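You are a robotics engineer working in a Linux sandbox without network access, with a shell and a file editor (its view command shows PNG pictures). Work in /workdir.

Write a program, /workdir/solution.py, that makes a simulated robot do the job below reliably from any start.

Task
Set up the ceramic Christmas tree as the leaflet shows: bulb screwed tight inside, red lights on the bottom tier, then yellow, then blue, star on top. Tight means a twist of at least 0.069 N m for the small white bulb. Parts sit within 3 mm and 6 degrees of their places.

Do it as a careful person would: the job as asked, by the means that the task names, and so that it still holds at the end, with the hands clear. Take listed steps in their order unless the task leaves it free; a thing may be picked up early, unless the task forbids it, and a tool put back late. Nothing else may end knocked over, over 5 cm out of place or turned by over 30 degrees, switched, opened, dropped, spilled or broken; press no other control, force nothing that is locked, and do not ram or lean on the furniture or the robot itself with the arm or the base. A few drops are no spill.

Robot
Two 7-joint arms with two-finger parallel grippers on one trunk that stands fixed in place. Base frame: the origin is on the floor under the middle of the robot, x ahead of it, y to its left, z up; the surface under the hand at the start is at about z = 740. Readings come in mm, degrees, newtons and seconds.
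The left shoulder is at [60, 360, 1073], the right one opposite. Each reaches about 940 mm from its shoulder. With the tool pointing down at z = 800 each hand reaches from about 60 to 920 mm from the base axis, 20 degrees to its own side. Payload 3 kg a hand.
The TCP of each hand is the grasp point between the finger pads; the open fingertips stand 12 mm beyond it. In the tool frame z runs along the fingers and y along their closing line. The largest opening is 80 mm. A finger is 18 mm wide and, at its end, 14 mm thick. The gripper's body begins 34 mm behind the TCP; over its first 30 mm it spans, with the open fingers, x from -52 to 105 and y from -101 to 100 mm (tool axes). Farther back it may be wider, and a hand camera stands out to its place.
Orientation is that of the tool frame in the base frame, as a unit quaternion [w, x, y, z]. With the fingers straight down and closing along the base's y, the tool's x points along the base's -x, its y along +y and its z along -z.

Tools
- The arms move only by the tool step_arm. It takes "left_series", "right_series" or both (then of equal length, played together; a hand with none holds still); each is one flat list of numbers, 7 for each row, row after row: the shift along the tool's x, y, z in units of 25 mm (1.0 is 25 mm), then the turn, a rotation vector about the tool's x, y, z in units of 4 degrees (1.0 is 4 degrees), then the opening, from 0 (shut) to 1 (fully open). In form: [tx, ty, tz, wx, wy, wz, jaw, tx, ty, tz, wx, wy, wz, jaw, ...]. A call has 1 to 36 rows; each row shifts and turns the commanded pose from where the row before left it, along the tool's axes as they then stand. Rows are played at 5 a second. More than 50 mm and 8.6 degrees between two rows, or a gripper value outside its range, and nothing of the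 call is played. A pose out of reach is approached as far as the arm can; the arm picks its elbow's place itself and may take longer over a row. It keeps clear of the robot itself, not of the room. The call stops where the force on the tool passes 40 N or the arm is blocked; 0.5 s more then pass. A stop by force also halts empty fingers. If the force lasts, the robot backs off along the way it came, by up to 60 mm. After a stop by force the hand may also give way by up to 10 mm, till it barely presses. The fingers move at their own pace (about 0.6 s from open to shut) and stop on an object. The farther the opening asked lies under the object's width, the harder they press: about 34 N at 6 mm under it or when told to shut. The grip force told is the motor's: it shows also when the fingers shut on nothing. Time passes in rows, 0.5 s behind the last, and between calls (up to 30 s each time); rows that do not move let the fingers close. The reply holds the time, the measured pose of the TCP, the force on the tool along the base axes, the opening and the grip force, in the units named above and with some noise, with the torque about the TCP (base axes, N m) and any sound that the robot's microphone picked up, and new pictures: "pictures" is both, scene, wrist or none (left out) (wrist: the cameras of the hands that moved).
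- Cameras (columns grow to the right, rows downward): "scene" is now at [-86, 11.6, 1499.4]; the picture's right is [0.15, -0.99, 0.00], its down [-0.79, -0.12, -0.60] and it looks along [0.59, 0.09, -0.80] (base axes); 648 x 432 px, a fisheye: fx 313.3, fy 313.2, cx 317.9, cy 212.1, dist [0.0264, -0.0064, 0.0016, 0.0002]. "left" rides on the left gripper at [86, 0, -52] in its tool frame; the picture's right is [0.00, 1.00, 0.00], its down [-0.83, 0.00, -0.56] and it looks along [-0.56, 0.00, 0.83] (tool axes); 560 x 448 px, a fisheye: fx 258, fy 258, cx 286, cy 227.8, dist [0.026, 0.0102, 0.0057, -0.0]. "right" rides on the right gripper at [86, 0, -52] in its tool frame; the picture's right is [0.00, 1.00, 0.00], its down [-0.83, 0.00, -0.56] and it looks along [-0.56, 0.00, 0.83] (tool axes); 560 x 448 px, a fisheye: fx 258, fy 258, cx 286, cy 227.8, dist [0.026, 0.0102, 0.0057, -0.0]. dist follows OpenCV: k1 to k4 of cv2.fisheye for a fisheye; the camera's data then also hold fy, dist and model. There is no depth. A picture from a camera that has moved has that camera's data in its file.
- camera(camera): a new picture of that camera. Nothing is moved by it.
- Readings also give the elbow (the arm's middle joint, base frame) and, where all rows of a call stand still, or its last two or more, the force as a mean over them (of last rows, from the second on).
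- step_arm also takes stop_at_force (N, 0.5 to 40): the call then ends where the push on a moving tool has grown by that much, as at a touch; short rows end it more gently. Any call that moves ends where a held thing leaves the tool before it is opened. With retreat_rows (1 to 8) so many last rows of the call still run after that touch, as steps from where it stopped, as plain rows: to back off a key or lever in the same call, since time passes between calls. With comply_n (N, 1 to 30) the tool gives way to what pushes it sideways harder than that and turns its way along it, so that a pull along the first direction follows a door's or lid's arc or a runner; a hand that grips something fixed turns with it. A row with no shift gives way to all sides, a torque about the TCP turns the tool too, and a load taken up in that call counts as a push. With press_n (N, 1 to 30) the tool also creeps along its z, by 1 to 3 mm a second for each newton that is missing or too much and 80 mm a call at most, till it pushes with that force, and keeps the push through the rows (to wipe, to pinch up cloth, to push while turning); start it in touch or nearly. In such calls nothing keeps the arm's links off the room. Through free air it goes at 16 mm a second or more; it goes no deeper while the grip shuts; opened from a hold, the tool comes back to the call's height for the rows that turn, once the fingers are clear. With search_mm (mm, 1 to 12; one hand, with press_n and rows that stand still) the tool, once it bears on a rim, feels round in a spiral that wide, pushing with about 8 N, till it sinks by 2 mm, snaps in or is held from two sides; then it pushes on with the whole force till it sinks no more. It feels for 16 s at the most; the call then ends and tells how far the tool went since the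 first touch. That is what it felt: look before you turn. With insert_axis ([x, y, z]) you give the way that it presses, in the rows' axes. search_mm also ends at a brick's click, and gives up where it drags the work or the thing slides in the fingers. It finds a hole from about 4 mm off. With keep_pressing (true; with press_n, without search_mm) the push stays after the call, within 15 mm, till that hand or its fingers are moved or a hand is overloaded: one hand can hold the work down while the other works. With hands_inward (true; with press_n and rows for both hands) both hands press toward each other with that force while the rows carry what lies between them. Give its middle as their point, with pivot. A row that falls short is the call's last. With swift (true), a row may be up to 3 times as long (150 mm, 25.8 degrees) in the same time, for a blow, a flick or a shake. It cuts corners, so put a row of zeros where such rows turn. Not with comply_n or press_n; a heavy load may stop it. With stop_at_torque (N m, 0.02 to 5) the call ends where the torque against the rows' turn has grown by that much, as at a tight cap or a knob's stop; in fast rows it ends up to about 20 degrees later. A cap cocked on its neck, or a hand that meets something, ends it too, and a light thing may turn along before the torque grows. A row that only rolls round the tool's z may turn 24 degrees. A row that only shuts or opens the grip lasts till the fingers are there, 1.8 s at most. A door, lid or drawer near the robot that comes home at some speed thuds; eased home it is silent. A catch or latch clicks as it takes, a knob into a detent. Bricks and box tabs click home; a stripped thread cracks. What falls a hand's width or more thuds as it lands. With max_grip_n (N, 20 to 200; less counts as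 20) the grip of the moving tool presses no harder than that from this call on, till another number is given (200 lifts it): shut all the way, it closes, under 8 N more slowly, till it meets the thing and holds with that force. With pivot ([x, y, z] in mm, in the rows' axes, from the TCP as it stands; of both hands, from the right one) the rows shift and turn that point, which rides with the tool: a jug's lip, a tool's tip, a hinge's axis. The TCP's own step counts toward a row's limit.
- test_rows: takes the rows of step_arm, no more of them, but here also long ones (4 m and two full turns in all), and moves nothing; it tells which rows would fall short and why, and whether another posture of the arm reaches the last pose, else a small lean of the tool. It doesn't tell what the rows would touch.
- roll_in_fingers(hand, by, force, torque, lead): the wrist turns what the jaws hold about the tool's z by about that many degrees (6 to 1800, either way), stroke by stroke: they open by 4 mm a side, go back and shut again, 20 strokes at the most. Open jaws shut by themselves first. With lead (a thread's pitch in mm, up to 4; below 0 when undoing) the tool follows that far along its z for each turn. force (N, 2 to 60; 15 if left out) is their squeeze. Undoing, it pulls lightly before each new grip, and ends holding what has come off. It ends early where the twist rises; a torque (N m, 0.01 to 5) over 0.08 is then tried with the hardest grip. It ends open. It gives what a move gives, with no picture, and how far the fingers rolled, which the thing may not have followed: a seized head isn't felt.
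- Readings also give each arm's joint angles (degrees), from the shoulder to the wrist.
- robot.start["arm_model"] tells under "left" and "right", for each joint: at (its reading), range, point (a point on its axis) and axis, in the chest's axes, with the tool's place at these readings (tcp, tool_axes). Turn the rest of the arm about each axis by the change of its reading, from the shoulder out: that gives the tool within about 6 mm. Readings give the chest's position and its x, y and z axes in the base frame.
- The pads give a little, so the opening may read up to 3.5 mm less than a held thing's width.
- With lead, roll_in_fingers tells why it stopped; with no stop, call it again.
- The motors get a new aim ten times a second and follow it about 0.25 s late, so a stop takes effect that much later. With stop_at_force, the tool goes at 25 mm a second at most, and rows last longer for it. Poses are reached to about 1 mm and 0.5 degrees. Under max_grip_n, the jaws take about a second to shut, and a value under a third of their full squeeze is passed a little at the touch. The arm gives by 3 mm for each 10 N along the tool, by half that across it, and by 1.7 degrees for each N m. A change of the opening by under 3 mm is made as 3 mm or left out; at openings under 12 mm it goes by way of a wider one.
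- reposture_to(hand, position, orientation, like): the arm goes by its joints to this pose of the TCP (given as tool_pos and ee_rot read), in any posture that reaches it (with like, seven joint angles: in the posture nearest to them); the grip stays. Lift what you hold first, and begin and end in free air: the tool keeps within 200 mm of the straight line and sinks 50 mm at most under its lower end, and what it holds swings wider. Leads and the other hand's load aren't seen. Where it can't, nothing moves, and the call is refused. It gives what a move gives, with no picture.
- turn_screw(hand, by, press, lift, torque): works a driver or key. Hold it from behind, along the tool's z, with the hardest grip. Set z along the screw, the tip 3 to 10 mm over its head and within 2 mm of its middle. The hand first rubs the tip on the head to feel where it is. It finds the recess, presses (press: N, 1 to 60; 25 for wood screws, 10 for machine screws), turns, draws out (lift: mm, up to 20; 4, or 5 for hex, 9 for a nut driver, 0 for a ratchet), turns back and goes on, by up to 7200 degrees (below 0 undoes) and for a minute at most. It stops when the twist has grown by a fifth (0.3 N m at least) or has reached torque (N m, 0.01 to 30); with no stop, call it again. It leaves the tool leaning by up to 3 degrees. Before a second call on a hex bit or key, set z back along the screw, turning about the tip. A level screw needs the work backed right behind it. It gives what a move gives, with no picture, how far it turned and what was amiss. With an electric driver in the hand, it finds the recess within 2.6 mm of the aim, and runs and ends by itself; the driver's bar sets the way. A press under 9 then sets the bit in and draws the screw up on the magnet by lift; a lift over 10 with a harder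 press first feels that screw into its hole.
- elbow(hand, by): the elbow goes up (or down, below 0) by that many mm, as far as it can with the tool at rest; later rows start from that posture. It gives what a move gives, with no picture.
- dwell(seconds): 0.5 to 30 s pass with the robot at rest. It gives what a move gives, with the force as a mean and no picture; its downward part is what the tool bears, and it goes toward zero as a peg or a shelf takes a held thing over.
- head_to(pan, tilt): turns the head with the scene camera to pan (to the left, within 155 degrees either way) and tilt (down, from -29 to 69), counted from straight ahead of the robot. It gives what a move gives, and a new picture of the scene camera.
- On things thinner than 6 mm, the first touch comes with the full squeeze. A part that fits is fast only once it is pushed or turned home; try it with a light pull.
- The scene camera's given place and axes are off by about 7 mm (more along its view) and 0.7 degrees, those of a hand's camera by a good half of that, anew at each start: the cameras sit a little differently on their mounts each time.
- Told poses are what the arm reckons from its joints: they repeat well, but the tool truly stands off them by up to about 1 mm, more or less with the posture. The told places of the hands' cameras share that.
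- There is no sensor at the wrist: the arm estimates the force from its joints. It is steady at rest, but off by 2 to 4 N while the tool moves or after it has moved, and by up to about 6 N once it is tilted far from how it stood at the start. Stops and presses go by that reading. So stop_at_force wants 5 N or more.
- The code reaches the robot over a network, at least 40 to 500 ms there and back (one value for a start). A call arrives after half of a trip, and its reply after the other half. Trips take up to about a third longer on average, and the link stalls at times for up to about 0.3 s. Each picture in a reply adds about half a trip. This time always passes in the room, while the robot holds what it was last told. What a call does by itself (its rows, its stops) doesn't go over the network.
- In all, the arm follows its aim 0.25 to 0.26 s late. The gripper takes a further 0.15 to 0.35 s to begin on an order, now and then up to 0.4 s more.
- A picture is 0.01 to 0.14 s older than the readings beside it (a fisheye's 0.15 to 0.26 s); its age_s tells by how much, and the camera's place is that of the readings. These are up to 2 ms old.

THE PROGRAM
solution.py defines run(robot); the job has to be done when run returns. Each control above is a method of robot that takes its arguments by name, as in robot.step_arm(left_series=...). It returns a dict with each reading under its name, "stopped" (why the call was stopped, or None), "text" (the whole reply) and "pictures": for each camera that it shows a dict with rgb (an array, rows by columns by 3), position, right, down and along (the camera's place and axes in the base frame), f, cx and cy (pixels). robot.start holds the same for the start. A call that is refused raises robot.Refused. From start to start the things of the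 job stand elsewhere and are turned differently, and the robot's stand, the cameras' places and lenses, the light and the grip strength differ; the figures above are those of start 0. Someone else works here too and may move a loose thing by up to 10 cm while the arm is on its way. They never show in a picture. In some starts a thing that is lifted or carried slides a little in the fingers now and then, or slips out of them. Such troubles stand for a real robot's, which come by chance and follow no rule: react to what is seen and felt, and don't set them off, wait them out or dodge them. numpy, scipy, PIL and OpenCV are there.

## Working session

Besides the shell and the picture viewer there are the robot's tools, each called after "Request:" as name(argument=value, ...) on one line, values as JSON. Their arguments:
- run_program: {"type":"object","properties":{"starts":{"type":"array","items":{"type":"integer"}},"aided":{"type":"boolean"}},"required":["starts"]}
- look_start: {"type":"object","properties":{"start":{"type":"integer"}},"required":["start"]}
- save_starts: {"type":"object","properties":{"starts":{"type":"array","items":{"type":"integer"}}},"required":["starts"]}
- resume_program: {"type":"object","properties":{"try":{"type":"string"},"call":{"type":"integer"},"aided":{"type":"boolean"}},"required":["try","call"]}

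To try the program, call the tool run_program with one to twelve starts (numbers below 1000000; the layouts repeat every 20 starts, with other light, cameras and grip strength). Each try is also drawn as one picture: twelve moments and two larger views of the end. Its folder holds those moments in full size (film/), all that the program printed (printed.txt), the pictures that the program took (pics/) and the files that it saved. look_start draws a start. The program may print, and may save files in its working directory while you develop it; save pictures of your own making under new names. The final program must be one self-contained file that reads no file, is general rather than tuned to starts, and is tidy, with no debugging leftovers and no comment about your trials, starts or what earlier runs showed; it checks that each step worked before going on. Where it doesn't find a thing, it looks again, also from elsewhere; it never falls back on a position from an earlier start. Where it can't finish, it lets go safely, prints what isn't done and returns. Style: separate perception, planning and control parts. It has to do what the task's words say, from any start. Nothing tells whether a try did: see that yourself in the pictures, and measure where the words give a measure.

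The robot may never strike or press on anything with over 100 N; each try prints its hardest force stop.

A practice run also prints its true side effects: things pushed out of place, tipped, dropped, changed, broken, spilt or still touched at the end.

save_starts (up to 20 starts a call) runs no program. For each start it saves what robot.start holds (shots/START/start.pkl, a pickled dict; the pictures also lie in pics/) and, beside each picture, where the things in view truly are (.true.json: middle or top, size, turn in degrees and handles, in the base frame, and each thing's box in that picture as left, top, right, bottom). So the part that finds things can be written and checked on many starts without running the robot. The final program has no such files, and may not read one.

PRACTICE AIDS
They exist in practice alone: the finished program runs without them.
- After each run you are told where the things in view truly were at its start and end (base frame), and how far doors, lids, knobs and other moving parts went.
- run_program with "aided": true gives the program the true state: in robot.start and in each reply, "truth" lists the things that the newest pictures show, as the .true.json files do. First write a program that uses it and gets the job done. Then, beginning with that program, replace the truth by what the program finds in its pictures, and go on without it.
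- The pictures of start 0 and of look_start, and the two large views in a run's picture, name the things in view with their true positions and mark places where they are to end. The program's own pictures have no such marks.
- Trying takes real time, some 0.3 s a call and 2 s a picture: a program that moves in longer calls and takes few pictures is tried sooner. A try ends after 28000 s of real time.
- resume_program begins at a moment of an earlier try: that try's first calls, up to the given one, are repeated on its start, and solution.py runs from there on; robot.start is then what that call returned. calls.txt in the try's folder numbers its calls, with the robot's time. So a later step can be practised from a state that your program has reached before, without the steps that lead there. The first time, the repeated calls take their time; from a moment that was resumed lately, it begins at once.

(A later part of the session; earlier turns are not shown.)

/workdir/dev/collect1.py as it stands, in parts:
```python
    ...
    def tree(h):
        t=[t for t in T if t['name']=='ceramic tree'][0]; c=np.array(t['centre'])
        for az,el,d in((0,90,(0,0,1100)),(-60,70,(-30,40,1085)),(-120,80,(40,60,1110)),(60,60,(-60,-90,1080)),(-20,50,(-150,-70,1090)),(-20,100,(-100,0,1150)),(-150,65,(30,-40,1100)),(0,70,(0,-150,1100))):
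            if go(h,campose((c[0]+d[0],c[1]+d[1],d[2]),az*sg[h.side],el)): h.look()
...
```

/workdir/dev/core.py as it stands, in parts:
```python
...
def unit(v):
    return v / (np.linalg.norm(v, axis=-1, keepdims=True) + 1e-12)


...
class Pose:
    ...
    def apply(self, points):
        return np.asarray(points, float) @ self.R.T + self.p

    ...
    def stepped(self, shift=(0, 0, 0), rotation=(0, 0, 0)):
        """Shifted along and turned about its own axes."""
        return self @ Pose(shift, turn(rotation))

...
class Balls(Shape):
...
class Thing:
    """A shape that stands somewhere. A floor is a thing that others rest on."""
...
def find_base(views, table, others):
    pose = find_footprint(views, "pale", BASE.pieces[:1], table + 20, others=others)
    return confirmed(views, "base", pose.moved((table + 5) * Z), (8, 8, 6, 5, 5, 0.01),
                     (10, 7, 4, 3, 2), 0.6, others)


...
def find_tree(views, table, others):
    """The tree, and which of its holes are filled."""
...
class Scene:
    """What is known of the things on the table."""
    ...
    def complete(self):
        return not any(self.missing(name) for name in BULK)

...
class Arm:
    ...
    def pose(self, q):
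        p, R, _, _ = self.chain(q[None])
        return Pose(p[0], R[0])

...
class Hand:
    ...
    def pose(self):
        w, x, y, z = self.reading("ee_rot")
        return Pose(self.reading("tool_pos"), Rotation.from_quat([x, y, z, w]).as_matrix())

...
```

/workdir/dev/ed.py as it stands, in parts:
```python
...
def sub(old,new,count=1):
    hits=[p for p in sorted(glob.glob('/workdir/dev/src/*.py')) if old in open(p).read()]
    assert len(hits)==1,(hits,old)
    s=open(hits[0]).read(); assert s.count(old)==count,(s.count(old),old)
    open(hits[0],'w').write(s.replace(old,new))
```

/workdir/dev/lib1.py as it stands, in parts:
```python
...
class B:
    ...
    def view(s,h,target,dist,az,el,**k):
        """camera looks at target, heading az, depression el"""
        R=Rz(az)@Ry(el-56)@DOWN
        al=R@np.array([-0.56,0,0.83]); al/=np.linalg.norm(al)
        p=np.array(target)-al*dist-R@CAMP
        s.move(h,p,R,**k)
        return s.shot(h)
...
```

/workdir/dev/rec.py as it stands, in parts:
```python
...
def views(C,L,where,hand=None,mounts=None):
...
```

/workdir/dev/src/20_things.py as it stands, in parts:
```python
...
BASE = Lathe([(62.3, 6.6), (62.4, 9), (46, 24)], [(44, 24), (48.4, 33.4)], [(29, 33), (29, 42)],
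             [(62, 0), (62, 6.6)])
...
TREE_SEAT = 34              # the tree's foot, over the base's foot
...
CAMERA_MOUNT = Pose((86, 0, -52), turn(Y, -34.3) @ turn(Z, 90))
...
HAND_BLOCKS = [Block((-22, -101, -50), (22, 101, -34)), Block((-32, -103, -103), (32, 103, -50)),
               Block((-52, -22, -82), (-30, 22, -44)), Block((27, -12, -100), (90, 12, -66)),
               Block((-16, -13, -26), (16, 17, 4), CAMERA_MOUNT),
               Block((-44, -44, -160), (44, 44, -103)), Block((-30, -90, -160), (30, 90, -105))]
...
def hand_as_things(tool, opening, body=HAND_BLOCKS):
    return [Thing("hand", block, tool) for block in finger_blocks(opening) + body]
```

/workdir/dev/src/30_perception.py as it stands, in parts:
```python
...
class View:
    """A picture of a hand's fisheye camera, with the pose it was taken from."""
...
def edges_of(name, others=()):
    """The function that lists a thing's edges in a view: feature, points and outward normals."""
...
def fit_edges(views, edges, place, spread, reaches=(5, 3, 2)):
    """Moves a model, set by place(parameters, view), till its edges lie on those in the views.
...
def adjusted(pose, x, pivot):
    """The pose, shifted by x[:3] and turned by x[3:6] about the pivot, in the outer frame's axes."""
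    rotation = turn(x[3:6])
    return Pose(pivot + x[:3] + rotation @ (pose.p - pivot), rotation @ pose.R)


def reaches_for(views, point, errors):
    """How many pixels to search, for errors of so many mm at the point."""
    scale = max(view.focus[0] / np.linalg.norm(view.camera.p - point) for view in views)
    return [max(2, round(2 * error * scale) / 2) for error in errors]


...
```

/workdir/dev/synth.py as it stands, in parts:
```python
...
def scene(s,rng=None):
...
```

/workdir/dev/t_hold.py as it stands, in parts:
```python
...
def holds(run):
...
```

```bash
cd /workdir/dev; cat src/50_control.py src/55_skills.py
```

```text
# ======================================================================================
# Control
# ======================================================================================

class Link:
    """Calls the robot and keeps its newest readings."""

    def __init__(self, robot):
        self.robot, self.readings = robot, dict(robot.start)

    def call(self, tool, **arguments):
        try:
            reply = getattr(self.robot, tool)(**arguments)
        except self.robot.Refused as refusal:
            raise Setback(f"{tool} was refused: {refusal}") from None
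        self.readings.update(reply)
        return reply


class Hand:
    """One arm with its gripper and its camera."""

    ROWS_PER_CALL = 36
    LONGEST_SWING = 50      # of any joint but the last, in one change of posture

    def __init__(self, link, side):
        self.link, self.side = link, side
        self.arm = Arm(link.robot.start, side)
        self.mount = CAMERA_MOUNT
        self.opening = FULLY_OPEN
        self.load = self.grip = None    # the thing it holds, and how
        self.hold = None                # that thing's pose in the tool frame

    def reading(self, name):
        return np.array(self.link.readings[f"{self.side}_{name}"], float)

    @property
    def pose(self):
        w, x, y, z = self.reading("ee_rot")
        return Pose(self.reading("tool_pos"), Rotation.from_quat([x, y, z, w]).as_matrix())

    @property
    def posture(self):
        return self.reading("joint angles")

    @property
    def width(self):
        return float(self.reading("grip_width"))

    def carried(self):
        """What it holds, in the tool frame."""
        return self.load and Thing(self.load.name, self.load.shape, self.hold)

    def call(self, tool, **arguments):
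        reply = self.link.call(tool, **arguments)
        if self.load and (self.width < 2 or "left the tool" in (reply["stopped"] or "")):
            name, self.load = self.load.name, None
            raise Setback(f"the {name} part slipped out of the fingers")
        return reply

    def play(self, steps, pictures="none", **options):
        """Plays steps (shift, rotation); gives the last reply."""
        rows = [[*shift / 25, *rotation / 4, self.opening / FULLY_OPEN]
                for shift, rotation in steps]
        for first in range(0, len(rows), self.ROWS_PER_CALL):
            batch = rows[first:first + self.ROWS_PER_CALL]
            reply = self.call(
                "step_arm", **{f"{self.side}_series": np.ravel(batch).tolist()}, **options,
                pictures=pictures if first + len(batch) == len(rows) else "none")
            if reply["stopped"]:
                break
        return reply

    def steps_through(self, poses, step, turn_step):
        path = [self.pose]
        for pose in poses:
            path += path[-1].path_to(pose, step, turn_step)
        return [a.step_to(b) for a, b in zip(path, path[1:])]

    def pause(self, rows):
        return [(np.zeros(3), np.zeros(3))] * rows

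    def move(self, *poses, step=25, turn_step=8, settle=0, **options):
        """Goes through the poses in straight lines."""
        reply = self.play(self.steps_through(poses, step, turn_step) + self.pause(settle), **options)
        if reply["stopped"]:
            raise Setback(f"the {self.side} hand was stopped: {reply['stopped']}")
        return reply

    def feel(self, *poses, force=7, step=5):
        """Goes slowly through the poses till it meets something; tells how far it fell short."""
        self.play(self.steps_through(poses, step, 4), stop_at_force=force)
        return np.linalg.norm(poses[-1].p - self.pose.p)

    def follow(self, postures):
        """Goes by the joints through the postures."""
        for goal in postures:
            start = self.posture
            count = 1 + int(np.abs(goal - start)[:6].max() / self.LONGEST_SWING)
            for q in np.linspace(start, goal, count + 1)[1:]:
                pose = self.arm.pose(q)
                x, y, z, w = Rotation.from_matrix(pose.R).as_quat().tolist()
                reply = self.call("reposture_to", hand=self.side, position=pose.p.tolist(),
                                  orientation=[w, x, y, z], like=q.tolist())
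                if reply["stopped"] or np.linalg.norm(self.pose.p - pose.p) > 10:
                    raise Setback(f"the {self.side} arm didn't arrive: {reply['stopped']}")

    def set_opening(self, opening, **options):
        self.opening = opening
        self.play(self.pause(1), **options)

    def grasp(self, thing, grip, force):
        """Shuts the fingers on the thing, and checks that they have it."""
        self.set_opening(0, max_grip_n=force)
        if not -4.5 < self.width - grip.width < 3:
            raise Setback(f"the fingers didn't get hold of the {thing.name} part")
        self.load, self.grip = thing, grip
        self.hold = grip.centred(self.pose.inverse() @ thing.pose)

    def release(self):
        self.load = None
        self.set_opening(self.grip.opening)

    def twist(self, torque, pitch):
        """Screws in what is between the fingers; tells whether the torque was reached."""
        reply = self.call("roll_in_fingers", hand=self.side, by=1800, force=15, torque=torque,
                          lead=pitch)
        self.opening = self.width
        return "rose to the torque" in reply["text"]

    def look(self, *poses, **options):
        """Goes through the poses, comes to rest and takes a picture."""
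        reply = self.move(*poses, settle=2, pictures="wrist", **options)
        return View(reply["pictures"][self.side], self.pose, self.mount, self.width)


class Crew:
    """The two hands at work in the scene; only one of them is away from its rest at a time."""

    GENTLE, FIRM = 20, 200      # limits of the grip force
    UNSEEN = Thing("anything", TABLE, Pose((0, 0, TABLE_HEIGHT + 235)))
    SURVEY = [(400, 380, 0, 72), (610, 380, 0, 78), (610, 120, 0, 78), (400, 120, 0, 72)]
    FURTHER = [(500, 540, -30, 80), (720, 250, 0, 90), (670, 0, -45, 85), (450, 250, -60, 90)]

    def __init__(self, robot):
        link = Link(robot)
        self.hands = {side: Hand(link, side) for side in SIDES}
        self.arms = {side: hand.arm for side, hand in self.hands.items()}
        self.scene = None
        self.random = np.random.default_rng(0)

    @property
    def planner(self):
        return Planner(self.arms, self.scene)

    def other(self, hand):
        return self.hands[OTHER_SIDE[hand.side]]

    # ---- Getting about

    def space(self, hand, keep_high=False):
        other = self.other(hand)
        things = arm_as_things(other.arm, other.posture, other.pose, other.width)
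        things += self.scene.things([hand.load]) if self.scene else []
        things += [self.UNSEEN] if keep_high or not self.scene else []
        return Space(hand.arm, things, hand.width, hand.carried())

    def travel(self, hand, posture, keep_high=False):
        if np.abs(hand.posture - posture).max() > 1:
            hand.follow(self.space(hand, keep_high).transit(hand.posture, posture))

    def reach(self, hand, pose, keep_high=False):
        """Goes to the pose, if that can be done; tells whether it could."""
        scores, postures = self.space(hand, keep_high).rate([[pose]])
        if np.isfinite(scores[0]):
            self.travel(hand, postures[0], keep_high)
        return np.isfinite(scores[0])

    def park(self, hand):
        self.travel(hand, hand.arm.rest)

    def begin(self, way, opening=None):
        """Brings a hand to the beginning of the way, and gives that hand."""
        hand = self.hands[way.side]
        self.park(self.other(hand))
        if opening:
            hand.set_opening(opening)
        self.travel(hand, way.posture)
        return hand

    def withdraw(self):
        """Takes the hands out of tight places, and to their rests."""
        for hand in self.hands.values():
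            if self.space(hand).posture_gap(hand.posture[None])[0] < 15:
                if hand.load:
                    hand.feel(hand.pose.moved(40 * Z), force=12)
                else:
                    hand.set_opening(min(hand.width + 6, FULLY_OPEN))
                    hand.feel(back(hand.pose, 50), force=12)
        for hand in sorted(self.hands.values(), key=lambda hand: -hand.pose.p[2]):
            self.park(hand)

    # ---- Looking round

    def look_from(self, hand, x, y, heading, elevation):
        """Brings the camera high over the table; y and heading count toward the hand's side."""
        sign = SIDES[hand.side]
        R = pointing(sign * heading, 55.7 - elevation) @ CAMERA_MOUNT.R
        camera = Pose((x, sign * y, TABLE_HEIGHT + 395), R)
        return self.reach(hand, camera @ CAMERA_MOUNT.inverse(), keep_high=True)

    def prepare(self):
        """Clears the view and finds how the cameras sit on the hands."""
        for hand in self.hands.values():
            hand.move(Pose((*hand.pose.p[:2], TABLE_HEIGHT + 380), hand.pose.R))
        for hand in self.hands.values():
            self.park(hand)
        for hand in self.hands.values():
            for y in (200, 330, 80):
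                self.look_from(hand, 340, y, 0, 115)
                views = []
                for opening in (20, 50, 80):
                    hand.set_opening(opening)
                    views.append(hand.look())
                mount, quality = fit_mount(views)
                if quality > 0.6:
                    hand.mount = mount
                    break
            self.park(hand)

    def views_from(self, stations, scatter):
        views = []
        for hand in self.hands.values():
            if not hand.load:
                hand.set_opening(FULLY_OPEN)
            for station in stations:
                if self.look_from(hand, *station + scatter * self.random.uniform(-1, 1, 4)
                                  * (40, 40, 30, 5)):
                    views.append(hand.look())
            self.park(hand)
        return views

    def survey(self):
        """Finds all things anew; looks from further places while any of them is missing."""
        views, trouble = [], None
        for stations, scatter in ((self.SURVEY, 0), (self.FURTHER, 0), (self.SURVEY, 1)):
            views += self.views_from(stations, scatter)
            try:
                self.scene = self.scene or Scene(views)
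                self.scene.update(views, [hand.load for hand in self.hands.values() if hand.load])
                trouble = None
                if self.scene.complete():
                    break
            except Setback as setback:
                trouble = setback
        if trouble:
            raise trouble

    # ---- Small parts

    def take(self, pick, grip):
        """Picks a part up; gives the hand, or None if a closer look calls for another plan."""
        hand, part = self.begin(pick, grip.opening), pick.goal
        far, near = pick.route[:2]
        views = [hand.look(far)]
        self.scene.confirm(part, views)
        views.append(hand.look(near))
        self.scene.refind(part, views)
        pick = self.planner.pick(hand.side, part, grip, least=0.3, near=pick.route[-1])
        if not pick:
            hand.move(far)
            return None
        tool = pick.route[-1]
        part.pose = tool @ grip.pose
        hand.move(back(tool, 30))
        if hand.feel(tool) > 3:
            raise Setback(f"the fingers met something at the {part.name} part")
        self.scene.refine(part, views + [hand.look()])
        hand.grasp(part, grip, self.GENTLE)
        self.scene.loose.remove(part)
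        hand.move(tool.moved(20 * Z), step=6)
        hand.move(tool.moved(50 * Z))
        return hand

    def measure_hold(self, hand):
        """Shows the held part to the other hand's camera, to learn how it sits in the fingers."""
        observer, sign = self.other(hand), SIDES[hand.side]
        for place in ((400, 0, TABLE_HEIGHT + 320), (360, 0, TABLE_HEIGHT + 380)):
            shown = Pose(place, turn(X, -45 * sign) @ DOWN)
            if self.reach(hand, shown):
                break
        else:
            raise Setback("there is no room to inspect the part")
        watching = Pose(place, turn(X, 45 * sign) @ pointing(90 * sign)).stepped((25, 0, -65))
        holders = {}
        for pose in (shown, shown.stepped(rotation=180 * Z)):
            if self.reach(hand, pose) and self.reach(observer, watching):
                own, view = hand.look(), observer.look()
                view.screens += own.screens
                holders.update({own: own.tool, view: own.tool})
            self.travel(observer, observer.arm.rest)
        hand.hold = search_hold(holders, hand.load.name, hand.hold, hand.grip.height)

    def has_slid(self, hand, views):
        return not holds_still(views, hand.load.name, hand.hold, hand.grip.height)

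    def insert(self, hand):
        """Puts the held part into its place; tells whether there was a way to."""
        scene, part = self.scene, hand.load
        host = scene.base if part.name == "bulb" else scene.tree
        for attempt in range(4):
            put = self.planner.put(hand.side, part.name, hand.grip, hand.hold, least=0.3)
            if not put:
                return False
            self.begin(put)
            views = [hand.look(pose) for pose in put.route[:2]]
            scene.refind(host, views)
            if attempt > 0 or not self.has_slid(hand, views):
                tool = tool_for(scene.places(part.name)[put.goal], put.roll, hand.hold)
                far, near, _, above, *_ = route = put_route(tool)
                hand.move(*route[2:4], step=12)
                if hand.feel(tool, force=6, step=3) < 3 and not self.has_slid(hand, [hand.look()]):
                    hand.release()
                    hand.move(back(tool, 35), step=10)
                    scene.accept(part.name, put.goal, [hand.look(near), hand.look(far)])
                    return True
                hand.move(above, step=6)
                hand.move(near, far)
            self.measure_hold(hand)
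        raise Setback(f"the {part.name} part doesn't go in")

    def put_aside(self, hand):
        """Puts the held part down on a free spot."""
        part = hand.load
        way = self.planner.aside(hand.side, part, hand.grip, hand.hold)
        if not way:
            raise Setback(f"there is no room to put the {part.name} part down")
        self.begin(way)
        tool = way.route[-1]
        hand.move(tool.moved(50 * Z), tool.moved(12 * Z))
        hand.feel(tool.moved(-1.5 * Z), force=5, step=3)
        part.pose = way.goal
        hand.release()
        self.scene.loose.append(part)
        hand.move(way.route[2], step=8)
        self.scene.refind(part, [hand.look(pose) for pose in way.route[1::-1]])

    def screw_bulb(self):
        """Turns the bulb till it is tight, and feels whether it has gone all the way in."""
        scene, grip = self.scene, SCREWING_GRIP
        bulb = Thing("bulb", BULB, scene.places("bulb")[None])
        bare = copy.copy(scene)
        bare.bulb_in = False
        way = best_of(Planner(self.arms, bare).pick(side, bulb, grip) for side in self.arms)
        if not way:
            raise Setback("no hand reaches the bulb in its socket")
        hand = self.begin(way, grip.opening + 4)
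        scene.refind(scene.base, [hand.look(pose) for pose in way.route[:2]])
        tool = Pose(scene.base.pose.apply((BULB_ON_THREAD + grip.height) * Z), way.route[-1].R)
        hand.move(back(tool, 35))
        if hand.feel(tool) > 3:
            raise Setback("the fingers met something at the bulb")
        hand.set_opening(0, max_grip_n=self.GENTLE)
        if hand.width < grip.width - 5:
            scene.bulb_in = False
            raise Setback("the bulb is not in its socket")
        if not any(hand.twist(BULB_TORQUE, BULB_PITCH) for _ in range(4)):
            raise Setback("the bulb doesn't get tight")
        hand.move(back(tool, 40))
        hand.set_opening(0)
        top = scene.base.pose.p[2] + BULB_TIGHT + BULB.height
        hand.feel(Pose((*tool.p[:2], top + FINGERTIP - 6), tool.R), force=5, step=3)
        proud = hand.pose.p[2] - FINGERTIP - top
        hand.move(way.route[0])
        if abs(proud) > 4:
            raise Setback("the bulb has not gone all the way in")

    # ---- The tree and the base

    def carry(self, thing, way, lift, on_base=False):
        """Carries the tree or the base along the way; the base is looked at first if it is the goal."""
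        scene, grip, goal = self.scene, CARRYING_GRIPS[thing.name], way.goal
        hand = self.begin(way, grip.opening + 4)
        far, tool = way.route[:2]
        if on_base and not scene.tree_up:
            over = back(way.route[-1], 110)
            views = [hand.look(over), hand.look(over.stepped((40, 0, 30)))]
            scene.refind(scene.base, views)
            goal = Pose(scene.tree_place().p, goal.R)
        views = [hand.look(far)]
        scene.refind(thing, views)
        views.append(hand.look(back(tool_for(thing.pose, way.roll, grip.pose), 45)))
        scene.refind(thing, views)
        tool, origin = tool_for(thing.pose, way.roll, grip.pose), thing.pose
        hand.move(back(tool, 40))
        if hand.feel(tool) > 3:
            raise Setback(f"the fingers met something at the {thing.name}")
        hand.grasp(thing, grip, self.FIRM)
        try:
            self.set_down(hand, goal, lift)
        except Setback:
            if hand.load:
                self.set_down(hand, origin, lift, exact=False)
            raise

    def set_down(self, hand, goal, lift, exact=True):
        """Brings the held tree or base to the goal, lets go of it and checks where it stands."""
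        thing = hand.load
        target = goal @ hand.hold.inverse()
        path = carry_route(hand.pose, target, max(hand.pose.p[2], target.p[2]) + lift)
        hand.move(path[0], step=8)
        hand.move(*path[1:-1], step=14, turn_step=6)
        for _ in range(4):
            if thing.name == "tree":
                hand.hold = tree_in_hand(hand.look(), self.scene.filled, hand.hold)
            target = goal @ hand.hold.inverse()
            hand.move(target.moved(min(lift, 14) * Z), step=10)
            hand.feel(target.moved(-3 * Z), step=3)
            if hand.pose.p[2] < target.p[2] + 3 or not exact:
                break
            hand.move(target.moved(14 * Z), step=6)
        else:
            raise Setback(f"the {thing.name} doesn't go down into its place")
        thing.pose = hand.pose @ hand.hold
        hand.release()
        self.scene.refind(thing, [hand.look(back(target, distance), step=12) for distance in (45, 110)])
```

```bash
cd /workdir/dev; cat src/60_job.py devlog.py opt.py build.sh ed.py rec.py t_hold.py
```

```text
# ======================================================================================
# The job
# ======================================================================================

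class Job:
    """Works through the leaflet, and decides each step from the state of the scene."""

    MOST_STEPS, MOST_SETBACKS = 90, 14

    def __init__(self, robot):
        self.crew = Crew(robot)
        self.base_checked = self.bulb_tight = False

    def left_to_do(self):
        scene = self.crew.scene
        if not scene:
            return ["everything"]
        return (["bulb"] * (not self.bulb_tight) + ["tree"] * (not scene.tree_seated)
                + [name for name in (*COLOURS, "star") if scene.empty_holes(name)])

    def step(self):
        crew, scene, name = self.crew, self.crew.scene, self.left_to_do()[0]
        holder = next((hand for hand in crew.hands.values() if hand.load), None)
        if holder:
            if holder.load.name != name or not crew.insert(holder):
                crew.put_aside(holder)
        elif not self.base_checked:
            self.steady_base()
        elif name == "bulb" and scene.bulb_in:
            self.tighten_bulb()
        elif name == "tree":
            self.set_tree()
        else:
            self.fetch(name)

    def carry(self, thing, goals, lift, on_base=False):
        way = self.crew.planner.carry(thing, goals, lift)
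        if not way:
            raise Setback(f"no hand can carry the {thing.name}")
        self.crew.carry(thing, way, lift, on_base)

    def steady_base(self):
        """A base that hangs over the tray's edge is shifted a little."""
        if goal := self.crew.planner.steadier_base():
            self.carry(self.crew.scene.base, [goal], lift=12)
        self.base_checked = True

    def tighten_bulb(self):
        scene = self.crew.scene
        if flat_distance(scene.tree.pose.p, scene.base.pose.p) < 170:
            self.move_tree_from(scene.base)
        self.crew.screw_bulb()
        self.bulb_tight = True

    def move_tree_from(self, thing):
        way = self.crew.planner.tree_aside(thing)
        if not way:
            raise Setback("there is no room to set the tree aside")
        self.crew.carry(self.crew.scene.tree, way, lift=90)

    def move_aside(self, part, depth=2):
        """Moves a part to a spot where it is easy to take, or else what is in the way of that.

        Tells whether there was anything to do.
        """
        planner = self.crew.planner
        if found := planner.any_pick(part):
            if hand := self.crew.take(*found):
                self.crew.put_aside(hand)
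            return True
        obstacle = planner.obstacle_to(part)
        if obstacle is self.crew.scene.tree:
            self.move_tree_from(part)
            return True
        return bool(obstacle and depth and self.move_aside(obstacle, depth - 1))

    def set_tree(self):
        scene = self.crew.scene
        if any(self.move_aside(part) for part in self.crew.planner.parts_in_the_way()):
            return
        place = scene.tree_place()
        self.carry(scene.tree, [place.stepped(rotation=angle * Z) for angle in (0, -40, 40)],
                   lift=55, on_base=True)

    def fetch(self, name):
        """Picks up a part of that name, or else makes that possible."""
        scene, planner = self.crew.scene, self.crew.planner
        parts = sorted(scene.parts(name), key=lambda part: -part.pose.tilt)
        if not parts:
            raise Setback(f"no {name} part is in sight")
        for part in parts:
            if found := planner.direct_pick(part):
                return self.crew.take(*found)
        for part in parts if name != "bulb" else []:
            if pose := planner.tree_turn(part):
                return self.carry(scene.tree, [pose], lift=3, on_base=True)
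        if not any(self.move_aside(part) for part in parts):
            raise Setback(f"no hand can take a {name} part")

    def run(self):
        """Steps on till a last survey finds all in place, or till it has tried long enough."""
        crew, setbacks, surveyed = self.crew, 0, False
        crew.prepare()
        must_look = True
        for _ in range(self.MOST_STEPS):
            try:
                if must_look:
                    crew.withdraw()
                    crew.survey()
                    must_look, surveyed = False, True
                elif self.left_to_do():
                    surveyed = False
                    self.step()
                elif surveyed:
                    return
                else:
                    must_look = True
            except Setback as setback:
                print(f"Looking again: {setback}.")
                setbacks, must_look = setbacks + 1, True
                if setbacks > self.MOST_SETBACKS:
                    break
        self.give_up()

    def give_up(self):
        crew = self.crew
        try:
            for hand in crew.hands.values():
                if hand.load:
                    crew.put_aside(hand)
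            crew.withdraw()
        except Setback as setback:
            print(f"Could not clear away: {setback}.")
        print("Not done:", ", ".join(self.left_to_do()) or "the last check")


def run(robot):
    Job(robot).run()


# ---- development only: log
import functools, time as _time
_LOG = open("log.txt", "w"); _STATE = {"n": 0, "t": 0, "truth": []}
def _log(*a): print("%4d %5.0f" % (_STATE["n"], _STATE["t"]), *a, file=_LOG, flush=True)
def _f(x, d=1): return "(" + ",".join("%.*f" % (d, v) for v in np.ravel(x)) + ")"
def _near(name, p):
    key = {"tree": "ceramic", "base": "base"}.get(name, name)
    c = [t for t in _STATE["truth"] if key in t["name"]]
    if not c: return ""
    t = min(c, key=lambda t: np.linalg.norm(p - t["centre"]))
    return " err%s tt%d" % (_f(p - t["centre"]), t["tilt"])
def _wrap(owner, name, before=None, after=None):
    f = getattr(owner, name) if not isinstance(owner, dict) else owner[name]
    @functools.wraps(f)
    def g(*a, **k):
        m = before(*a, **k) if before else None
        r = f(*a, **k)
        if after: after(r, m, *a, **k)
        return r
    owner.__setitem__(name, g) if isinstance(owner, dict) else setattr(owner, name, g)
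def _count(r, m, s, tool, **k):
    _STATE["n"] += 1; _STATE["t"] = r.get("time", 0)
    if r.get("truth") and r.get("pictures"): _STATE["truth"] = r["truth"]
    if r["stopped"] and "as much as was asked" not in r["stopped"]: _log("   stopped:", r["stopped"][:150])
    if tool == "roll_in_fingers": _log("   roll", r.get("fingers rolled"), r.get("strokes"))
_wrap(Link, "call", after=_count)
_G = globals(); _Q = []
for _n in ("fit_thing", "fit_holes", "fit_hold", "identify"):
    _wrap(_G, _n, after=lambda r, m, *a, **k: _Q.append(r[1]))
_wrap(_G, "fit_mount", after=lambda r, m, *a: _log("mount", _f(np.r_[CAMERA_MOUNT.step_to(r[0])], 2), "q%.2f" % r[1]))
_gi = lambda n, g: (GRIPS[n] + SPARE_GRIPS[n]).index(g)
_wrap(Crew, "take", before=lambda s, p, g: _log("TAKE", p.goal.name, p.side, "g%d" % _gi(p.goal.name, g), _f(p.goal.middle, 0), "t%.0f" % p.goal.pose.tilt, "s%.1f" % p.score))
_wrap(Crew, "insert", before=lambda s, h: _log(" INSERT"))
_wrap(Crew, "put_aside", before=lambda s, h: _log(" ASIDE"))
_wrap(Crew, "screw_bulb", before=lambda s: _log("SCREW"))
_wrap(Crew, "measure_hold", before=lambda s, h: (_log(" STATION"), h.hold)[1], after=lambda r, m, s, h: _log("   hold change", _f(np.r_[m.step_to(h.hold)]), "q%.2f" % max(_Q[-6:])))
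_wrap(Crew, "carry", before=lambda s, t, w, lift, on_base=False: _log("CARRY", t.name, w.side, _f(t.pose.p, 0), _f(w.goal.p, 0), "turn%.0f" % t.pose.step_to(w.goal)[1][2]))
_wrap(Crew, "survey", before=lambda s: _log("SURVEY"), after=lambda r, m, s: _log("   tray", _f(s.scene.tray.pose.p), "tree", _f(s.scene.tree.pose.p), "base", _f(s.scene.base.pose.p), "loose", len(s.scene.loose), "filled", len(s.scene.filled)))
def _chg(tag):
    return dict(before=lambda s, t, v: t.pose, after=lambda r, m, s, t, v: _log("   " + tag, t.name, "d" + _f(t.pose.p - m.p), "t%.1f" % t.pose.tilt, "q%.2f" % _Q[-1] + _near(t.name, t.middle)))
for _n in ("confirm", "refind", "refine"): _wrap(Scene, _n, **_chg(_n))
_wrap(Scene, "accept", after=lambda r, m, s, n, k, v: _log("   accepted", k, "q%.2f" % _Q[-1]))
_wrap(_G, "holds_still", after=lambda r, m, *a: _log("   still", r, "q%.2f" % _Q[-1], _f(_STATE["dh"])))
_wrap(_G, "fit_hold", after=lambda r, m, hs, n, hold, *a: _STATE.update(dh=np.r_[r[0].p - hold.p, angle_between(r[0].axis, hold.axis)]))
_wrap(_G, "tree_in_hand", after=lambda r, m, v, f, hold: _log("   tree in hand", _f(np.r_[hold.step_to(r)]), "q%.2f" % _Q[-1]))
_wrap(Hand, "feel", before=lambda s, *p, **k: s.reading("contact_force"), after=lambda r, m, s, *p, **k: _log("   feel short", _f(s.pose.p - p[-1].p), "dF" + _f(s.reading("contact_force") - m)))
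_wrap(Hand, "grasp", after=lambda r, m, s, t, g, f: _log("   grasp w%.1f" % s.width, "off" + _f(s.hold.apply(g.height * Z) - g.pose.apply(g.height * Z)), "a%.1f" % angle_between(s.hold.axis, g.pose.axis)))
_wrap(Setback, "__init__", before=lambda s, m: _log("!! " + m, "q%.2f" % _Q[-1] if _Q else ""))

# ---- state snapshots, for resuming
import pickle as _pk, json as _json
def _pp(p): return (p.p.tolist(), p.R.tolist())
def _snap(job):
    c = job.crew; s = c.scene
    if not s: return
    d = dict(tray=_pp(s.tray.pose), leaflet=_pp(s.leaflet.pose), tree=_pp(s.tree.pose), base=_pp(s.base.pose),
             loose=[(t.name, _pp(t.pose)) for t in s.loose], filled=sorted(int(k) for k in s.filled), bulb_in=s.bulb_in, held=s.held,
             job={k: v for k, v in vars(job).items() if isinstance(v, (bool, int, float))},
             hands={k: dict(mount=_pp(h.mount), opening=float(h.opening), load=h.load and (h.load.name, _pp(h.load.pose), _gi(h.load.name, h.grip), _pp(h.hold))) for k, h in c.hands.items()})
    with open("states.jsonl", "a") as f: f.write(_json.dumps([_STATE["n"], d]) + "\n")
def _scene_from(d):
    s = Scene.__new__(Scene)
    for n in ("tray", "leaflet", "tree", "base"): setattr(s, n, Thing(n, SHAPES[n], Pose(*d[n])))
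    s.tray.floor = True
    s.table = Thing("table", TABLE, s.tray.pose.stepped(-TRAY_HEIGHT * Z), floor=True)
    s.racks = [Thing("rack", rack, s.tray.pose) for rack in RACKS]
    s.loose = [Thing(n, SHAPES[n], Pose(*p)) for n, p in d["loose"]]
    s.filled, s.bulb_in, s.held = set(d["filled"]), d["bulb_in"], d["held"]
    return s
_wrap(Job, "step", before=_snap)
def _resume(run, n, survey=False):
    d = [d for k, d in map(_json.loads, open(f"/workdir/runs/{run}/states.jsonl")) if k == n][-1]
    model = _pk.load(open(f"/workdir/runs/{run}/record.pkl", "rb"))["arm_model"]
    init = Job.__init__
    def new(job, robot):
        robot.start.setdefault("arm_model", model)
        init(job, robot); c = job.crew; _STATE["n"] = n
        c.scene = _scene_from(d); vars(job).update(d["job"])
        for k, h in c.hands.items():
            e = d["hands"][k]; h.mount, h.opening = Pose(*e["mount"]), e["opening"]
            if e["load"]:
                name, p, g, hold = e["load"]
                h.load, h.grip, h.hold = Thing(name, SHAPES[name], Pose(*p)), (GRIPS[name] + SPARE_GRIPS[name])[g], Pose(*hold)
        c.prepare = lambda: None
        if not survey:
            c.withdraw = lambda: vars(c).pop("withdraw"); c.survey = lambda: vars(c).pop("survey")
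    Job.__init__ = new
Job.MOST_SETBACKS = 2; _resume("017_start20", 99)
#!/bin/bash
# build.sh [final | extra files...]
cd /workdir/dev
cat src/*.py > core.py
if [ "$1" = final ]; then cp core.py ../solution.py; else cat core.py "$@" recorder.py > ../solution.py; fi
python3 -c "import ast;ast.parse(open('/workdir/solution.py').read())" && wc -l ../solution.py
import glob
def sub(old,new,count=1):
    hits=[p for p in sorted(glob.glob('/workdir/dev/src/*.py')) if old in open(p).read()]
    assert len(hits)==1,(hits,old)
    s=open(hits[0]).read(); assert s.count(old)==count,(s.count(old),old)
    open(hits[0],'w').write(s.replace(old,new))
import pickle,cv2,numpy as np,sys
sys.path.insert(0,'/workdir/dev')
np.set_printoptions(suppress=True,linewidth=200)
def unpack(r):
    if isinstance(r,str): return r
    r=dict(r); r['pictures']={k:dict(p,rgb=cv2.imdecode(p['rgb'],1)) for k,p in r['pictures'].items()}; return r
def load(run):
    f=open(f'/workdir/runs/{run}/record.pkl','rb'); start=pickle.load(f); L=[]
    while True:
        try: L.append(pickle.load(f))
        except Exception: break
    return start,L
def toolpose(C,r,h):
    w,x,y,z=r[h+'_ee_rot']; return C.Pose(r[h+'_tool_pos'],C.Rotation.from_quat([x,y,z,w]).as_matrix())
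def views(C,L,where,hand=None,mounts=None):
    out=[]
    for i,(tool,k,r,stack) in enumerate(L):
        if isinstance(r,str) or where not in stack or not r['pictures']: continue
        r=unpack(r)
        for h,p in r['pictures'].items():
            if h=='scene' or (hand and h!=hand): continue
            v=C.View(p,toolpose(C,r,h),mounts[h] if mounts else C.CAMERA_MOUNT,r[h+'_grip_width']); v.side=h; v.call=i+1; v.reply=r; out.append(v)
    return out
import glob,json
from truth import truth
RUNS=sorted(p.split('/')[-1] for p in glob.glob('/workdir/runs/01[45]_start*'))
def short(n):
    for k in('red','yellow','blue','star','bulb','base','tree'):
        if k in n: return k
    return n
def mounts_of(C,run):
    m,ds=pickle.load(open('/workdir/dev/fing2.pkl','rb'))
    return {h:C.CAMERA_MOUNT.stepped(ds[run,h][:3],ds[run,h][3:6]) for h in('left','right')}
def stnum(run): return int(run.split('start')[1])
def states(run): return [json.loads(l) for l in open(f'/workdir/runs/{run}/states.jsonl')]
def state_mounts(C,run): return {h:C.Pose(*e['mount']) for h,e in states(run)[0][1]['hands'].items()}
def scene_of(C,d):
    s=C.Scene.__new__(C.Scene)
    for n in ("tray","leaflet","tree","base"): setattr(s,n,C.Thing(n,C.SHAPES[n],C.Pose(*d[n])))
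    s.tray.floor=True
    s.table=C.Thing("table",C.TABLE,s.tray.pose.stepped(-C.TRAY_HEIGHT*C.Z),floor=True)
    s.racks=[C.Thing("rack",r,s.tray.pose) for r in C.RACKS]
    s.loose=[C.Thing(n,C.SHAPES[n],C.Pose(*p)) for n,p in d["loose"]]
    s.filled,s.bulb_in,s.held=set(d["filled"]),d["bulb_in"],d["held"]
    return s
def at(C,run,calls,L=None,n0=0):
    L=L or load(run)[1]; ms=state_mounts(C,run); out=[]
    for c in calls:
        r=unpack(L[c-1-n0][2])
        for h,p in r['pictures'].items():
            v=C.View(p,toolpose(C,r,h),ms[h],r[h+'_grip_width']); v.side=h; v.call=c; v.reply=r; out.append(v)
    return out
def scene_at(C,run,n): return scene_of(C,[d for k,d in states(run) if k<=n][-1])
def tr(v,key): return [t for t in v.reply['truth'] if key in t['name']]
from sh import *
def holds(run):
    st,L=load(run); ST=states(run); n0=ST[0][0] if ST[0][0]>60 else 0
    for (n,d),(n2,_) in zip(ST,ST[1:]+[(n0+len(L),0)]):
        for side,h in d['hands'].items():
            if h['load']:
                name,p,g,hold=h['load']; grip=(GRIPS[name]+SPARE_GRIPS[name])[g]
                calls=[c for c in range(n+1,n2+1) if not isinstance(L[c-1-n0][2],str) and side in L[c-1-n0][2]['pictures'] and L[c-1-n0][2][side+'_finger_force']>8]
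                V=at(C,run,calls,L,n0)
                for v in V: v.stack=L[v.call-1-n0][3]
                yield scene_of(C,d),name,g,grip,Pose(*hold),V
if __name__=='__main__':
  for run in sys.argv[1:]:
    for S,name,g,grip,hold,V in holds(run):
        print(name,'g%d'%g)
        for v in V[:9]:
            s='  %d %-12s'%(v.call,[x for x in v.stack if x in('insert','measure_hold','survey')][0])
            v.screens=hand_as_things(v.tool,v.opening-3,HAND_BLOCKS[:1])
            contact=hold.apply(grip.height*Z); ray=unit(contact-v.tool.local(v.camera.p)); across=np.cross(Y,ray)
            for w in (0,):
                pass
                pl=lambda x,view:view.tool@adjusted(hold,np.r_[x[0]*across+x[1]*ray+x[2]*Y,0,x[3],0],contact)
                x,q=fit_edges([v],edges_of(name,[S.tree]),pl,(3,.5,.3,1),reaches_for([v],v.tool.p,(4,2,1)))
                s+=' | %5.1f %5.1f %5.1f %5.1f q%.2f'%(*x,q)
            print(s)
```

```bash
cd /workdir/dev; cat sh.py; ls /workdir/runs; cat > e1.py <<'EOF'
from ed import sub
sub('''def fit_hold(holders, name, hold, height, spread, errors):
    """How a part sits in the fingers, and how well the views bear that out.
''','''def follow_hold(views, name, hold, height, others=()):
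    """How a part sits in the fingers by the hand's own views, and how well they bear that out.

    They tell little along their line of sight, so that much is kept as it was.
    """
    def slid(x):
        return adjusted(hold, np.r_[x[:3] @ np.array([np.cross(Y, sight), sight, Y]), 0, x[3], 0],
                        contact)

    contact = hold.apply(height * Z)
    sight = unit(contact - CAMERA_MOUNT.p)
    x, quality = fit_edges(views, edges_of(name, others), lambda x, view: view.tool @ slid(x),
                           (3, 0.5, 0.3, 1), reaches_for(views, views[0].tool.p, (4, 2, 1)))
    return slid(x), quality


def fit_hold(holders, name, hold, height):
    """How a part sits in the fingers by both hands' views, and how well they bear that out.
''')
sub('''    slide, swivel = spread
    x, quality = fit_edges(views, edges_of(name), place,
                           (slide, 0.3, slide, 0.5, swivel, 0.5, 2, 2, 2),
                           reaches_for(views, holders[views[0]].apply(contact), errors))
    return adjusted(hold, x, contact), quality


def holds_still(views, name, hold, height):
    """Whether the hand's own views show the part where it is thought to be."""
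    fitted, quality = fit_hold({view: view.tool for view in views}, name, hold, height, (2, 6),
                               (3, 2, 1))
    ends = np.outer((0, 2 * height), Z)
    return quality > 0.5 and np.linalg.norm(fitted.apply(ends) - hold.apply(ends), axis=1).max() < 3
''','''    x, quality = fit_edges(views, edges_of(name), place, (4, 0.3, 4, 0.5, 12, 0.5, 2, 2, 2),
                           reaches_for(views, holders[views[0]].apply(contact), (4, 3, 1.5, 1)))
    return adjusted(hold, x, contact), quality
''')
sub('''    fitted, quality = max((fit_hold(holders, name, start, height, (4, 12), (4, 3, 1.5, 1))
                           for start in starts), key=lambda fit: fit[1])
''','''    fitted, quality = max((fit_hold(holders, name, start, height) for start in starts),
                          key=lambda fit: fit[1])
''')
sub('''        self.tree = self.base = None
        self.loose, self.filled, self.bulb_in = [], set(), False
        self.find_tree_and_base(views)

    def find_tree_and_base(self, views):
        self.tree, self.filled = find_tree(views, self.height, [self.leaflet])
        if self.tree_up:
            self.base = Thing("base", BASE, self.tree.pose.stepped(-TREE_SEAT * Z))
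        else:
            self.base = find_base(views, self.height, [self.leaflet, self.tree])

    def update(self, views, held):
        """Finds anew all that can move, but for the parts that are held."""
        self.find_tree_and_base(views)
''','''        self.tree = self.base = None
        self.loose, self.held, self.filled, self.bulb_in = [], [], set(), False

    def update(self, views, held):
        """Finds anew all that can move, but for the parts that are held."""
        self.tree, self.filled = find_tree(views, self.height, [self.leaflet])
        if self.tree_up:
            self.base = Thing("base", BASE, self.tree.pose.stepped(-TREE_SEAT * Z))
        else:
            self.base = find_base(views, self.height, [self.leaflet, self.tree])
''')
sub('''                self.scene = self.scene or Scene(views)
                self.scene.update(views, [hand.load for hand in self.hands.values() if hand.load])
                trouble = None
                if self.scene.complete():
''','''                scene = self.scene or Scene(views)
                scene.update(views, [hand.load for hand in self.hands.values() if hand.load])
                self.scene, trouble = scene, None
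                if scene.complete():
''')
sub('''        return View(reply["pictures"][self.side], self.pose, self.mount, self.width)
''','''        return View(reply["pictures"][self.side], self.pose, self.mount,
                    self.width - 3 * bool(self.load))    # the pads bulge round what they hold
''')
EOF
python3 e1.py; ./build.sh devlog.py >/dev/null; cat > t_hold2.py <<'EOF'
from t_hold import *
for run in sys.argv[1:]:
    for S,name,g,grip,hold,V in holds(run):
        print(name,'g%d'%g)
        for v in V[:14]:
            w=[x for x in v.stack if x in('insert','measure_hold','survey')]
            if 'measure_hold' in w or 'survey' in w: continue
            v.screens=hand_as_things(v.tool,v.opening-3,HAND_BLOCKS[:1])
            P=v.tool@hold
            s='  %d z%.0f'%(v.call,P.p[2])
            for r in (0,8,10):
                oc=[Thing('x',Balls(np.array([[0,0,3.]]),np.array([r*1.0])),P)] if r else []
                h,q=follow_hold([v],name,hold,grip.height,oc)
                s+=' | %s q%.2f'%(np.round(h.p-hold.p,1),q)
            print(s)
EOF
python3 t_hold2.py 018_start20 017_start20 017_start21
```

```text
from shp0 import *
def tip(V,half=70,out=380,n=4,f='a.png',pt=(0,0,8),draw=None):
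    I=[]
    for j,v in enumerate(V):
        c=v.project(v.tool.apply(pt)); k=out/2/half
        A=np.array([[k,0,out/2-k*c[0]],[0,k,out/2-k*c[1]]]); im=cv2.warpAffine(v.rgb,A,(out,out),flags=cv2.INTER_CUBIC)
        if draw is not None:
            for u in draw(j,v)@A[:,:2].T+A[:,2]: cv2.circle(im,tuple(np.int32(np.round(u))),1,(0,255,255),-1)
        im=im[::-1,::-1].copy(); cv2.putText(im,str(v.call),(5,25),0,.8,(255,0,255),2); I.append(im)
    while len(I)%n: I.append(I[0]*0)
    cv2.imwrite(f,np.vstack([np.hstack(I[k:k+n]) for k in range(0,len(I),n)])[...,::-1])
def outline(v,name,pose): return np.vstack([v.project(p) for _,p,_ in edges_of(name)(v,pose)])
002_start1
003_start0
004_start0
005_start0
006_start0
007_start0
008_start0
009_start0
010_start0
011_start0
012_start0
013_start0
013_start11
013_start14
013_start17
013_start6
014_start20
014_start21
015_start22
015_start23
015_start26
015_start30
015_start31
015_start32
015_start33
015_start34
015_start36
015_start37
016_start20
016_start21
017_start20
017_start21
018_start20
red g0
  138 z914 | [-0.  -0.   0.3] q0.97 | [ 0.2 -0.1  0.3] q0.94 | [ 0.2 -0.1  0.4] q1.00
  139 z857 | [ 0.  -0.1  0.4] q0.97 | [ 0.3 -0.   0.4] q1.00 | [ 0.2 -0.   0.4] q0.92
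  142 z791 | [-0.  -0.  -0.2] q0.37 | [-0.  -0.  -0.2] q0.88 | [-0.3 -0.  -0.4] q0.85
red g1
  161 z917 | [-0.4  0.1  0. ] q0.81 | [-0.1  0.2  0.1] q0.88 | [0.2 0.2 0.3] q0.92
  162 z858 | [-0.4 -0.1  0.4] q0.86 | [-0.   0.1  0.5] q0.88 | [0.5 0.1 0.7] q1.00
  178 z917 | [-0.6  0.1 -0.2] q0.84 | [-0.3  0.2 -0.2] q0.88 | [0.  0.3 0. ] q0.92
  179 z857 | [-0.6 -0.1  0.2] q0.86 | [-0.2  0.1  0.3] q0.88 | [0.4 0.1 0.5] q1.00
  182 z790 | [0.  0.  0.1] q0.49 | [-0.   0.1  0.1] q1.00 | [0.1 0.1 0.1] q1.00
red g1
  200 z918 | [-0.2 -0.1  0.3] q0.97 | [ 0.3 -0.1  0.3] q1.00 | [ 0.2 -0.1  0.2] q1.00
  201 z858 | [-0.2 -0.1  0.3] q1.00 | [ 0.2 -0.   0.3] q1.00 | [ 0.2 -0.   0.3] q1.00
  204 z790 | [-0.1 -0.1 -0.5] q0.43 | [ 0.2 -0.2 -0.4] q0.67 | [-0.7 -0.1 -1. ] q0.92
red g0
  228 z913 | [-0.3 -0.1 -0. ] q0.97 | [-0.2 -0.1 -0. ] q0.94 | [ 0.1 -0.   0.1] q0.92
  229 z855 | [-0.2  0.  -0.2] q1.00 | [-0.2 -0.  -0.1] q1.00 | [-0.1 -0.  -0.1] q1.00
  232 z791 | [-0.3 -0.1 -0.7] q0.43 | [-0.  -0.1 -0.5] q0.88 | [-0.7 -0.1 -1. ] q0.92
  250 z913 | [ 0.8 -0.   1.7] q0.95 | [ 1.1 -0.   1.8] q0.94 | [ 1.4 -0.1  2. ] q0.92
  251 z857 | [0.9 0.  1.6] q0.97 | [1.1 0.  1.7] q0.94 | [1.3 0.  1.9] q0.92
  254 z791 | [0.9 0.1 1. ] q0.44 | [1.  0.1 1. ] q0.95 | [0.4 0.1 0.6] q1.00
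red g7
  276 z906 | [-0.6 -0.  -0.6] q1.00 | [-0.6 -0.  -0.6] q1.00 | [-0.6 -0.  -0.6] q1.00
  277 z851 | [-0.7 -0.  -0.7] q1.00 | [-0.7 -0.  -0.7] q1.00 | [-0.7 -0.  -0.7] q1.00
  280 z790 | [-1.  -0.2 -0.9] q0.75 | [-1.  -0.2 -0.9] q0.75 | [-1.  -0.2 -0.9] q0.75
  304 z905 | [ 0.  -0.1  0.3] q1.00 | [ 0.  -0.1  0.3] q1.00 | [ 0.  -0.1  0.3] q1.00
  305 z849 | [-0.1  0.   0.2] q1.00 | [-0.1  0.   0.2] q1.00 | [-0.1  0.   0.2] q1.00
  308 z792 | [-0.3  0.1  0.1] q0.94 | [-0.3  0.1  0.1] q0.94 | [-0.3  0.1  0.1] q0.94
yellow g0
  326 z956 | [0.8 0.1 1.4] q0.86 | [0.8 0.1 1.4] q0.89 | [1.1 0.2 1.7] q1.00
  327 z898 | [0.6 0.4 1.2] q0.76 | [0.8 0.6 1.3] q0.62 | [0.8 0.7 1.2] q0.69
  330 z833 | [0.7 0.3 1.2] q0.32 | [0.6 0.4 1.1] q0.78 | [0.9 0.5 1.3] q0.85
  349 z957 | [0.7 0.1 1.4] q0.85 | [0.7 0.2 1.4] q0.94 | [1.1 0.2 1.6] q1.00
  350 z900 | [0.6 0.2 1.3] q0.76 | [0.8 0.7 1.1] q0.67 | [0.7 0.9 1. ] q0.85
  353 z834 | [0.7 0.3 1.1] q0.33 | [0.7 0.7 1. ] q0.68 | [0.7 0.8 1. ] q0.86
  372 z957 | [1.4 0.1 2.4] q0.72 | [1.5 0.3 2.6] q0.94 | [1.9 0.3 2.8] q1.00
  373 z900 | [1.1 0.2 1.8] q0.70 | [1.3 0.7 2. ] q0.71 | [1.5 0.9 2.2] q0.92
  376 z833 | [1.3 0.4 2.1] q0.35 | [1.3 0.7 2. ] q0.73 | [1.5 0.9 2.1] q0.83
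yellow g0
yellow g7
  501 z947 | [0.1 0.2 0.8] q1.00 | [0.1 0.2 0.8] q1.00 | [0.1 0.2 0.8] q1.00
  502 z892 | [0.4 0.2 1. ] q1.00 | [0.4 0.2 1. ] q1.00 | [0.4 0.2 1. ] q1.00
  522 z951 | [0.6 0.2 1.3] q1.00 | [0.6 0.2 1.3] q1.00 | [0.6 0.2 1.3] q1.00
  523 z895 | [0.8 0.2 1.6] q0.88 | [0.8 0.2 1.6] q0.88 | [0.8 0.2 1.6] q0.88
  526 z837 | [0.6 0.3 1.3] q1.00 | [0.6 0.3 1.3] q1.00 | [0.6 0.3 1.3] q1.00
yellow g0
  563 z957 | [0.1 0.  0.5] q0.90 | [0.1 0.1 0.5] q0.83 | [ 0.9 -0.2  1.3] q0.77
  564 z898 | [-0.1 -0.1  0.1] q0.82 | [ 0.  -0.2  0.4] q0.67 | [ 0.9 -0.5  1.3] q0.77
  582 z957 | [ 0.2 -0.   0.6] q0.90 | [ 0.1 -0.   0.6] q0.76 | [ 1.2 -0.2  1.7] q0.62
  583 z899 | [-0.  -0.   0.4] q0.82 | [ 0.2 -0.3  0.7] q0.63 | [ 1.2 -0.5  1.7] q0.69
  586 z834 | [ 0.5 -0.2  0.9] q0.38 | [ 0.4 -0.3  0.9] q0.79 | [ 0.9 -0.3  1.2] q0.85
yellow g0
  607 z956 | [0.3 0.3 0.4] q0.92 | [0.3 0.  0.4] q1.00 | [0.3 0.  0.5] q1.00
  608 z899 | [0.4 0.3 0.3] q0.81 | [0.4 0.6 0.2] q0.82 | [-0.1  0.6 -0.2] q0.83
  628 z958 | [0.2 0.  0.5] q0.94 | [0.2 0.1 0.5] q0.88 | [0.4 0.1 0.6] q1.00
  629 z900 | [0.1 0.1 0.5] q0.91 | [0.3 0.1 0.6] q0.81 | [0.5 0.2 0.6] q0.92
  632 z833 | [0.2 0.  0.4] q0.43 | [0.2 0.1 0.4] q0.93 | [0.5 0.1 0.6] q0.83
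bulb g0
  59 z878 | [1.2 0.2 0. ] q0.64 | [1.2 0.2 0. ] q0.64 | [1.2 0.2 0. ] q0.64
  60 z828 | [-0.1 -0.1 -0.2] q0.80 | [-0.1 -0.1 -0.2] q0.80 | [-0.1 -0.1 -0.2] q0.80
  63 z783 | [-0.2 -0.  -0.9] q0.92 | [-0.2 -0.  -0.9] q0.92 | [-0.2 -0.  -0.9] q0.92
bulb g0
  59 z878 | [1.8 0.5 2. ] q0.53 | [1.8 0.5 2. ] q0.53 | [1.8 0.5 2. ] q0.53
  60 z827 | [1.3 0.1 2.7] q0.98 | [1.3 0.1 2.7] q0.98 | [1.3 0.1 2.7] q0.98
  78 z884 | [1.7 0.4 3.5] q0.62 | [1.7 0.4 3.5] q0.62 | [1.7 0.4 3.5] q0.62
  79 z833 | [1.7 0.2 3.2] q0.71 | [1.7 0.2 3.2] q0.71 | [1.7 0.2 3.2] q0.71
  82 z786 | [ 1.2 -0.   2.2] q0.98 | [ 1.2 -0.   2.2] q0.98 | [ 1.2 -0.   2.2] q0.98
```

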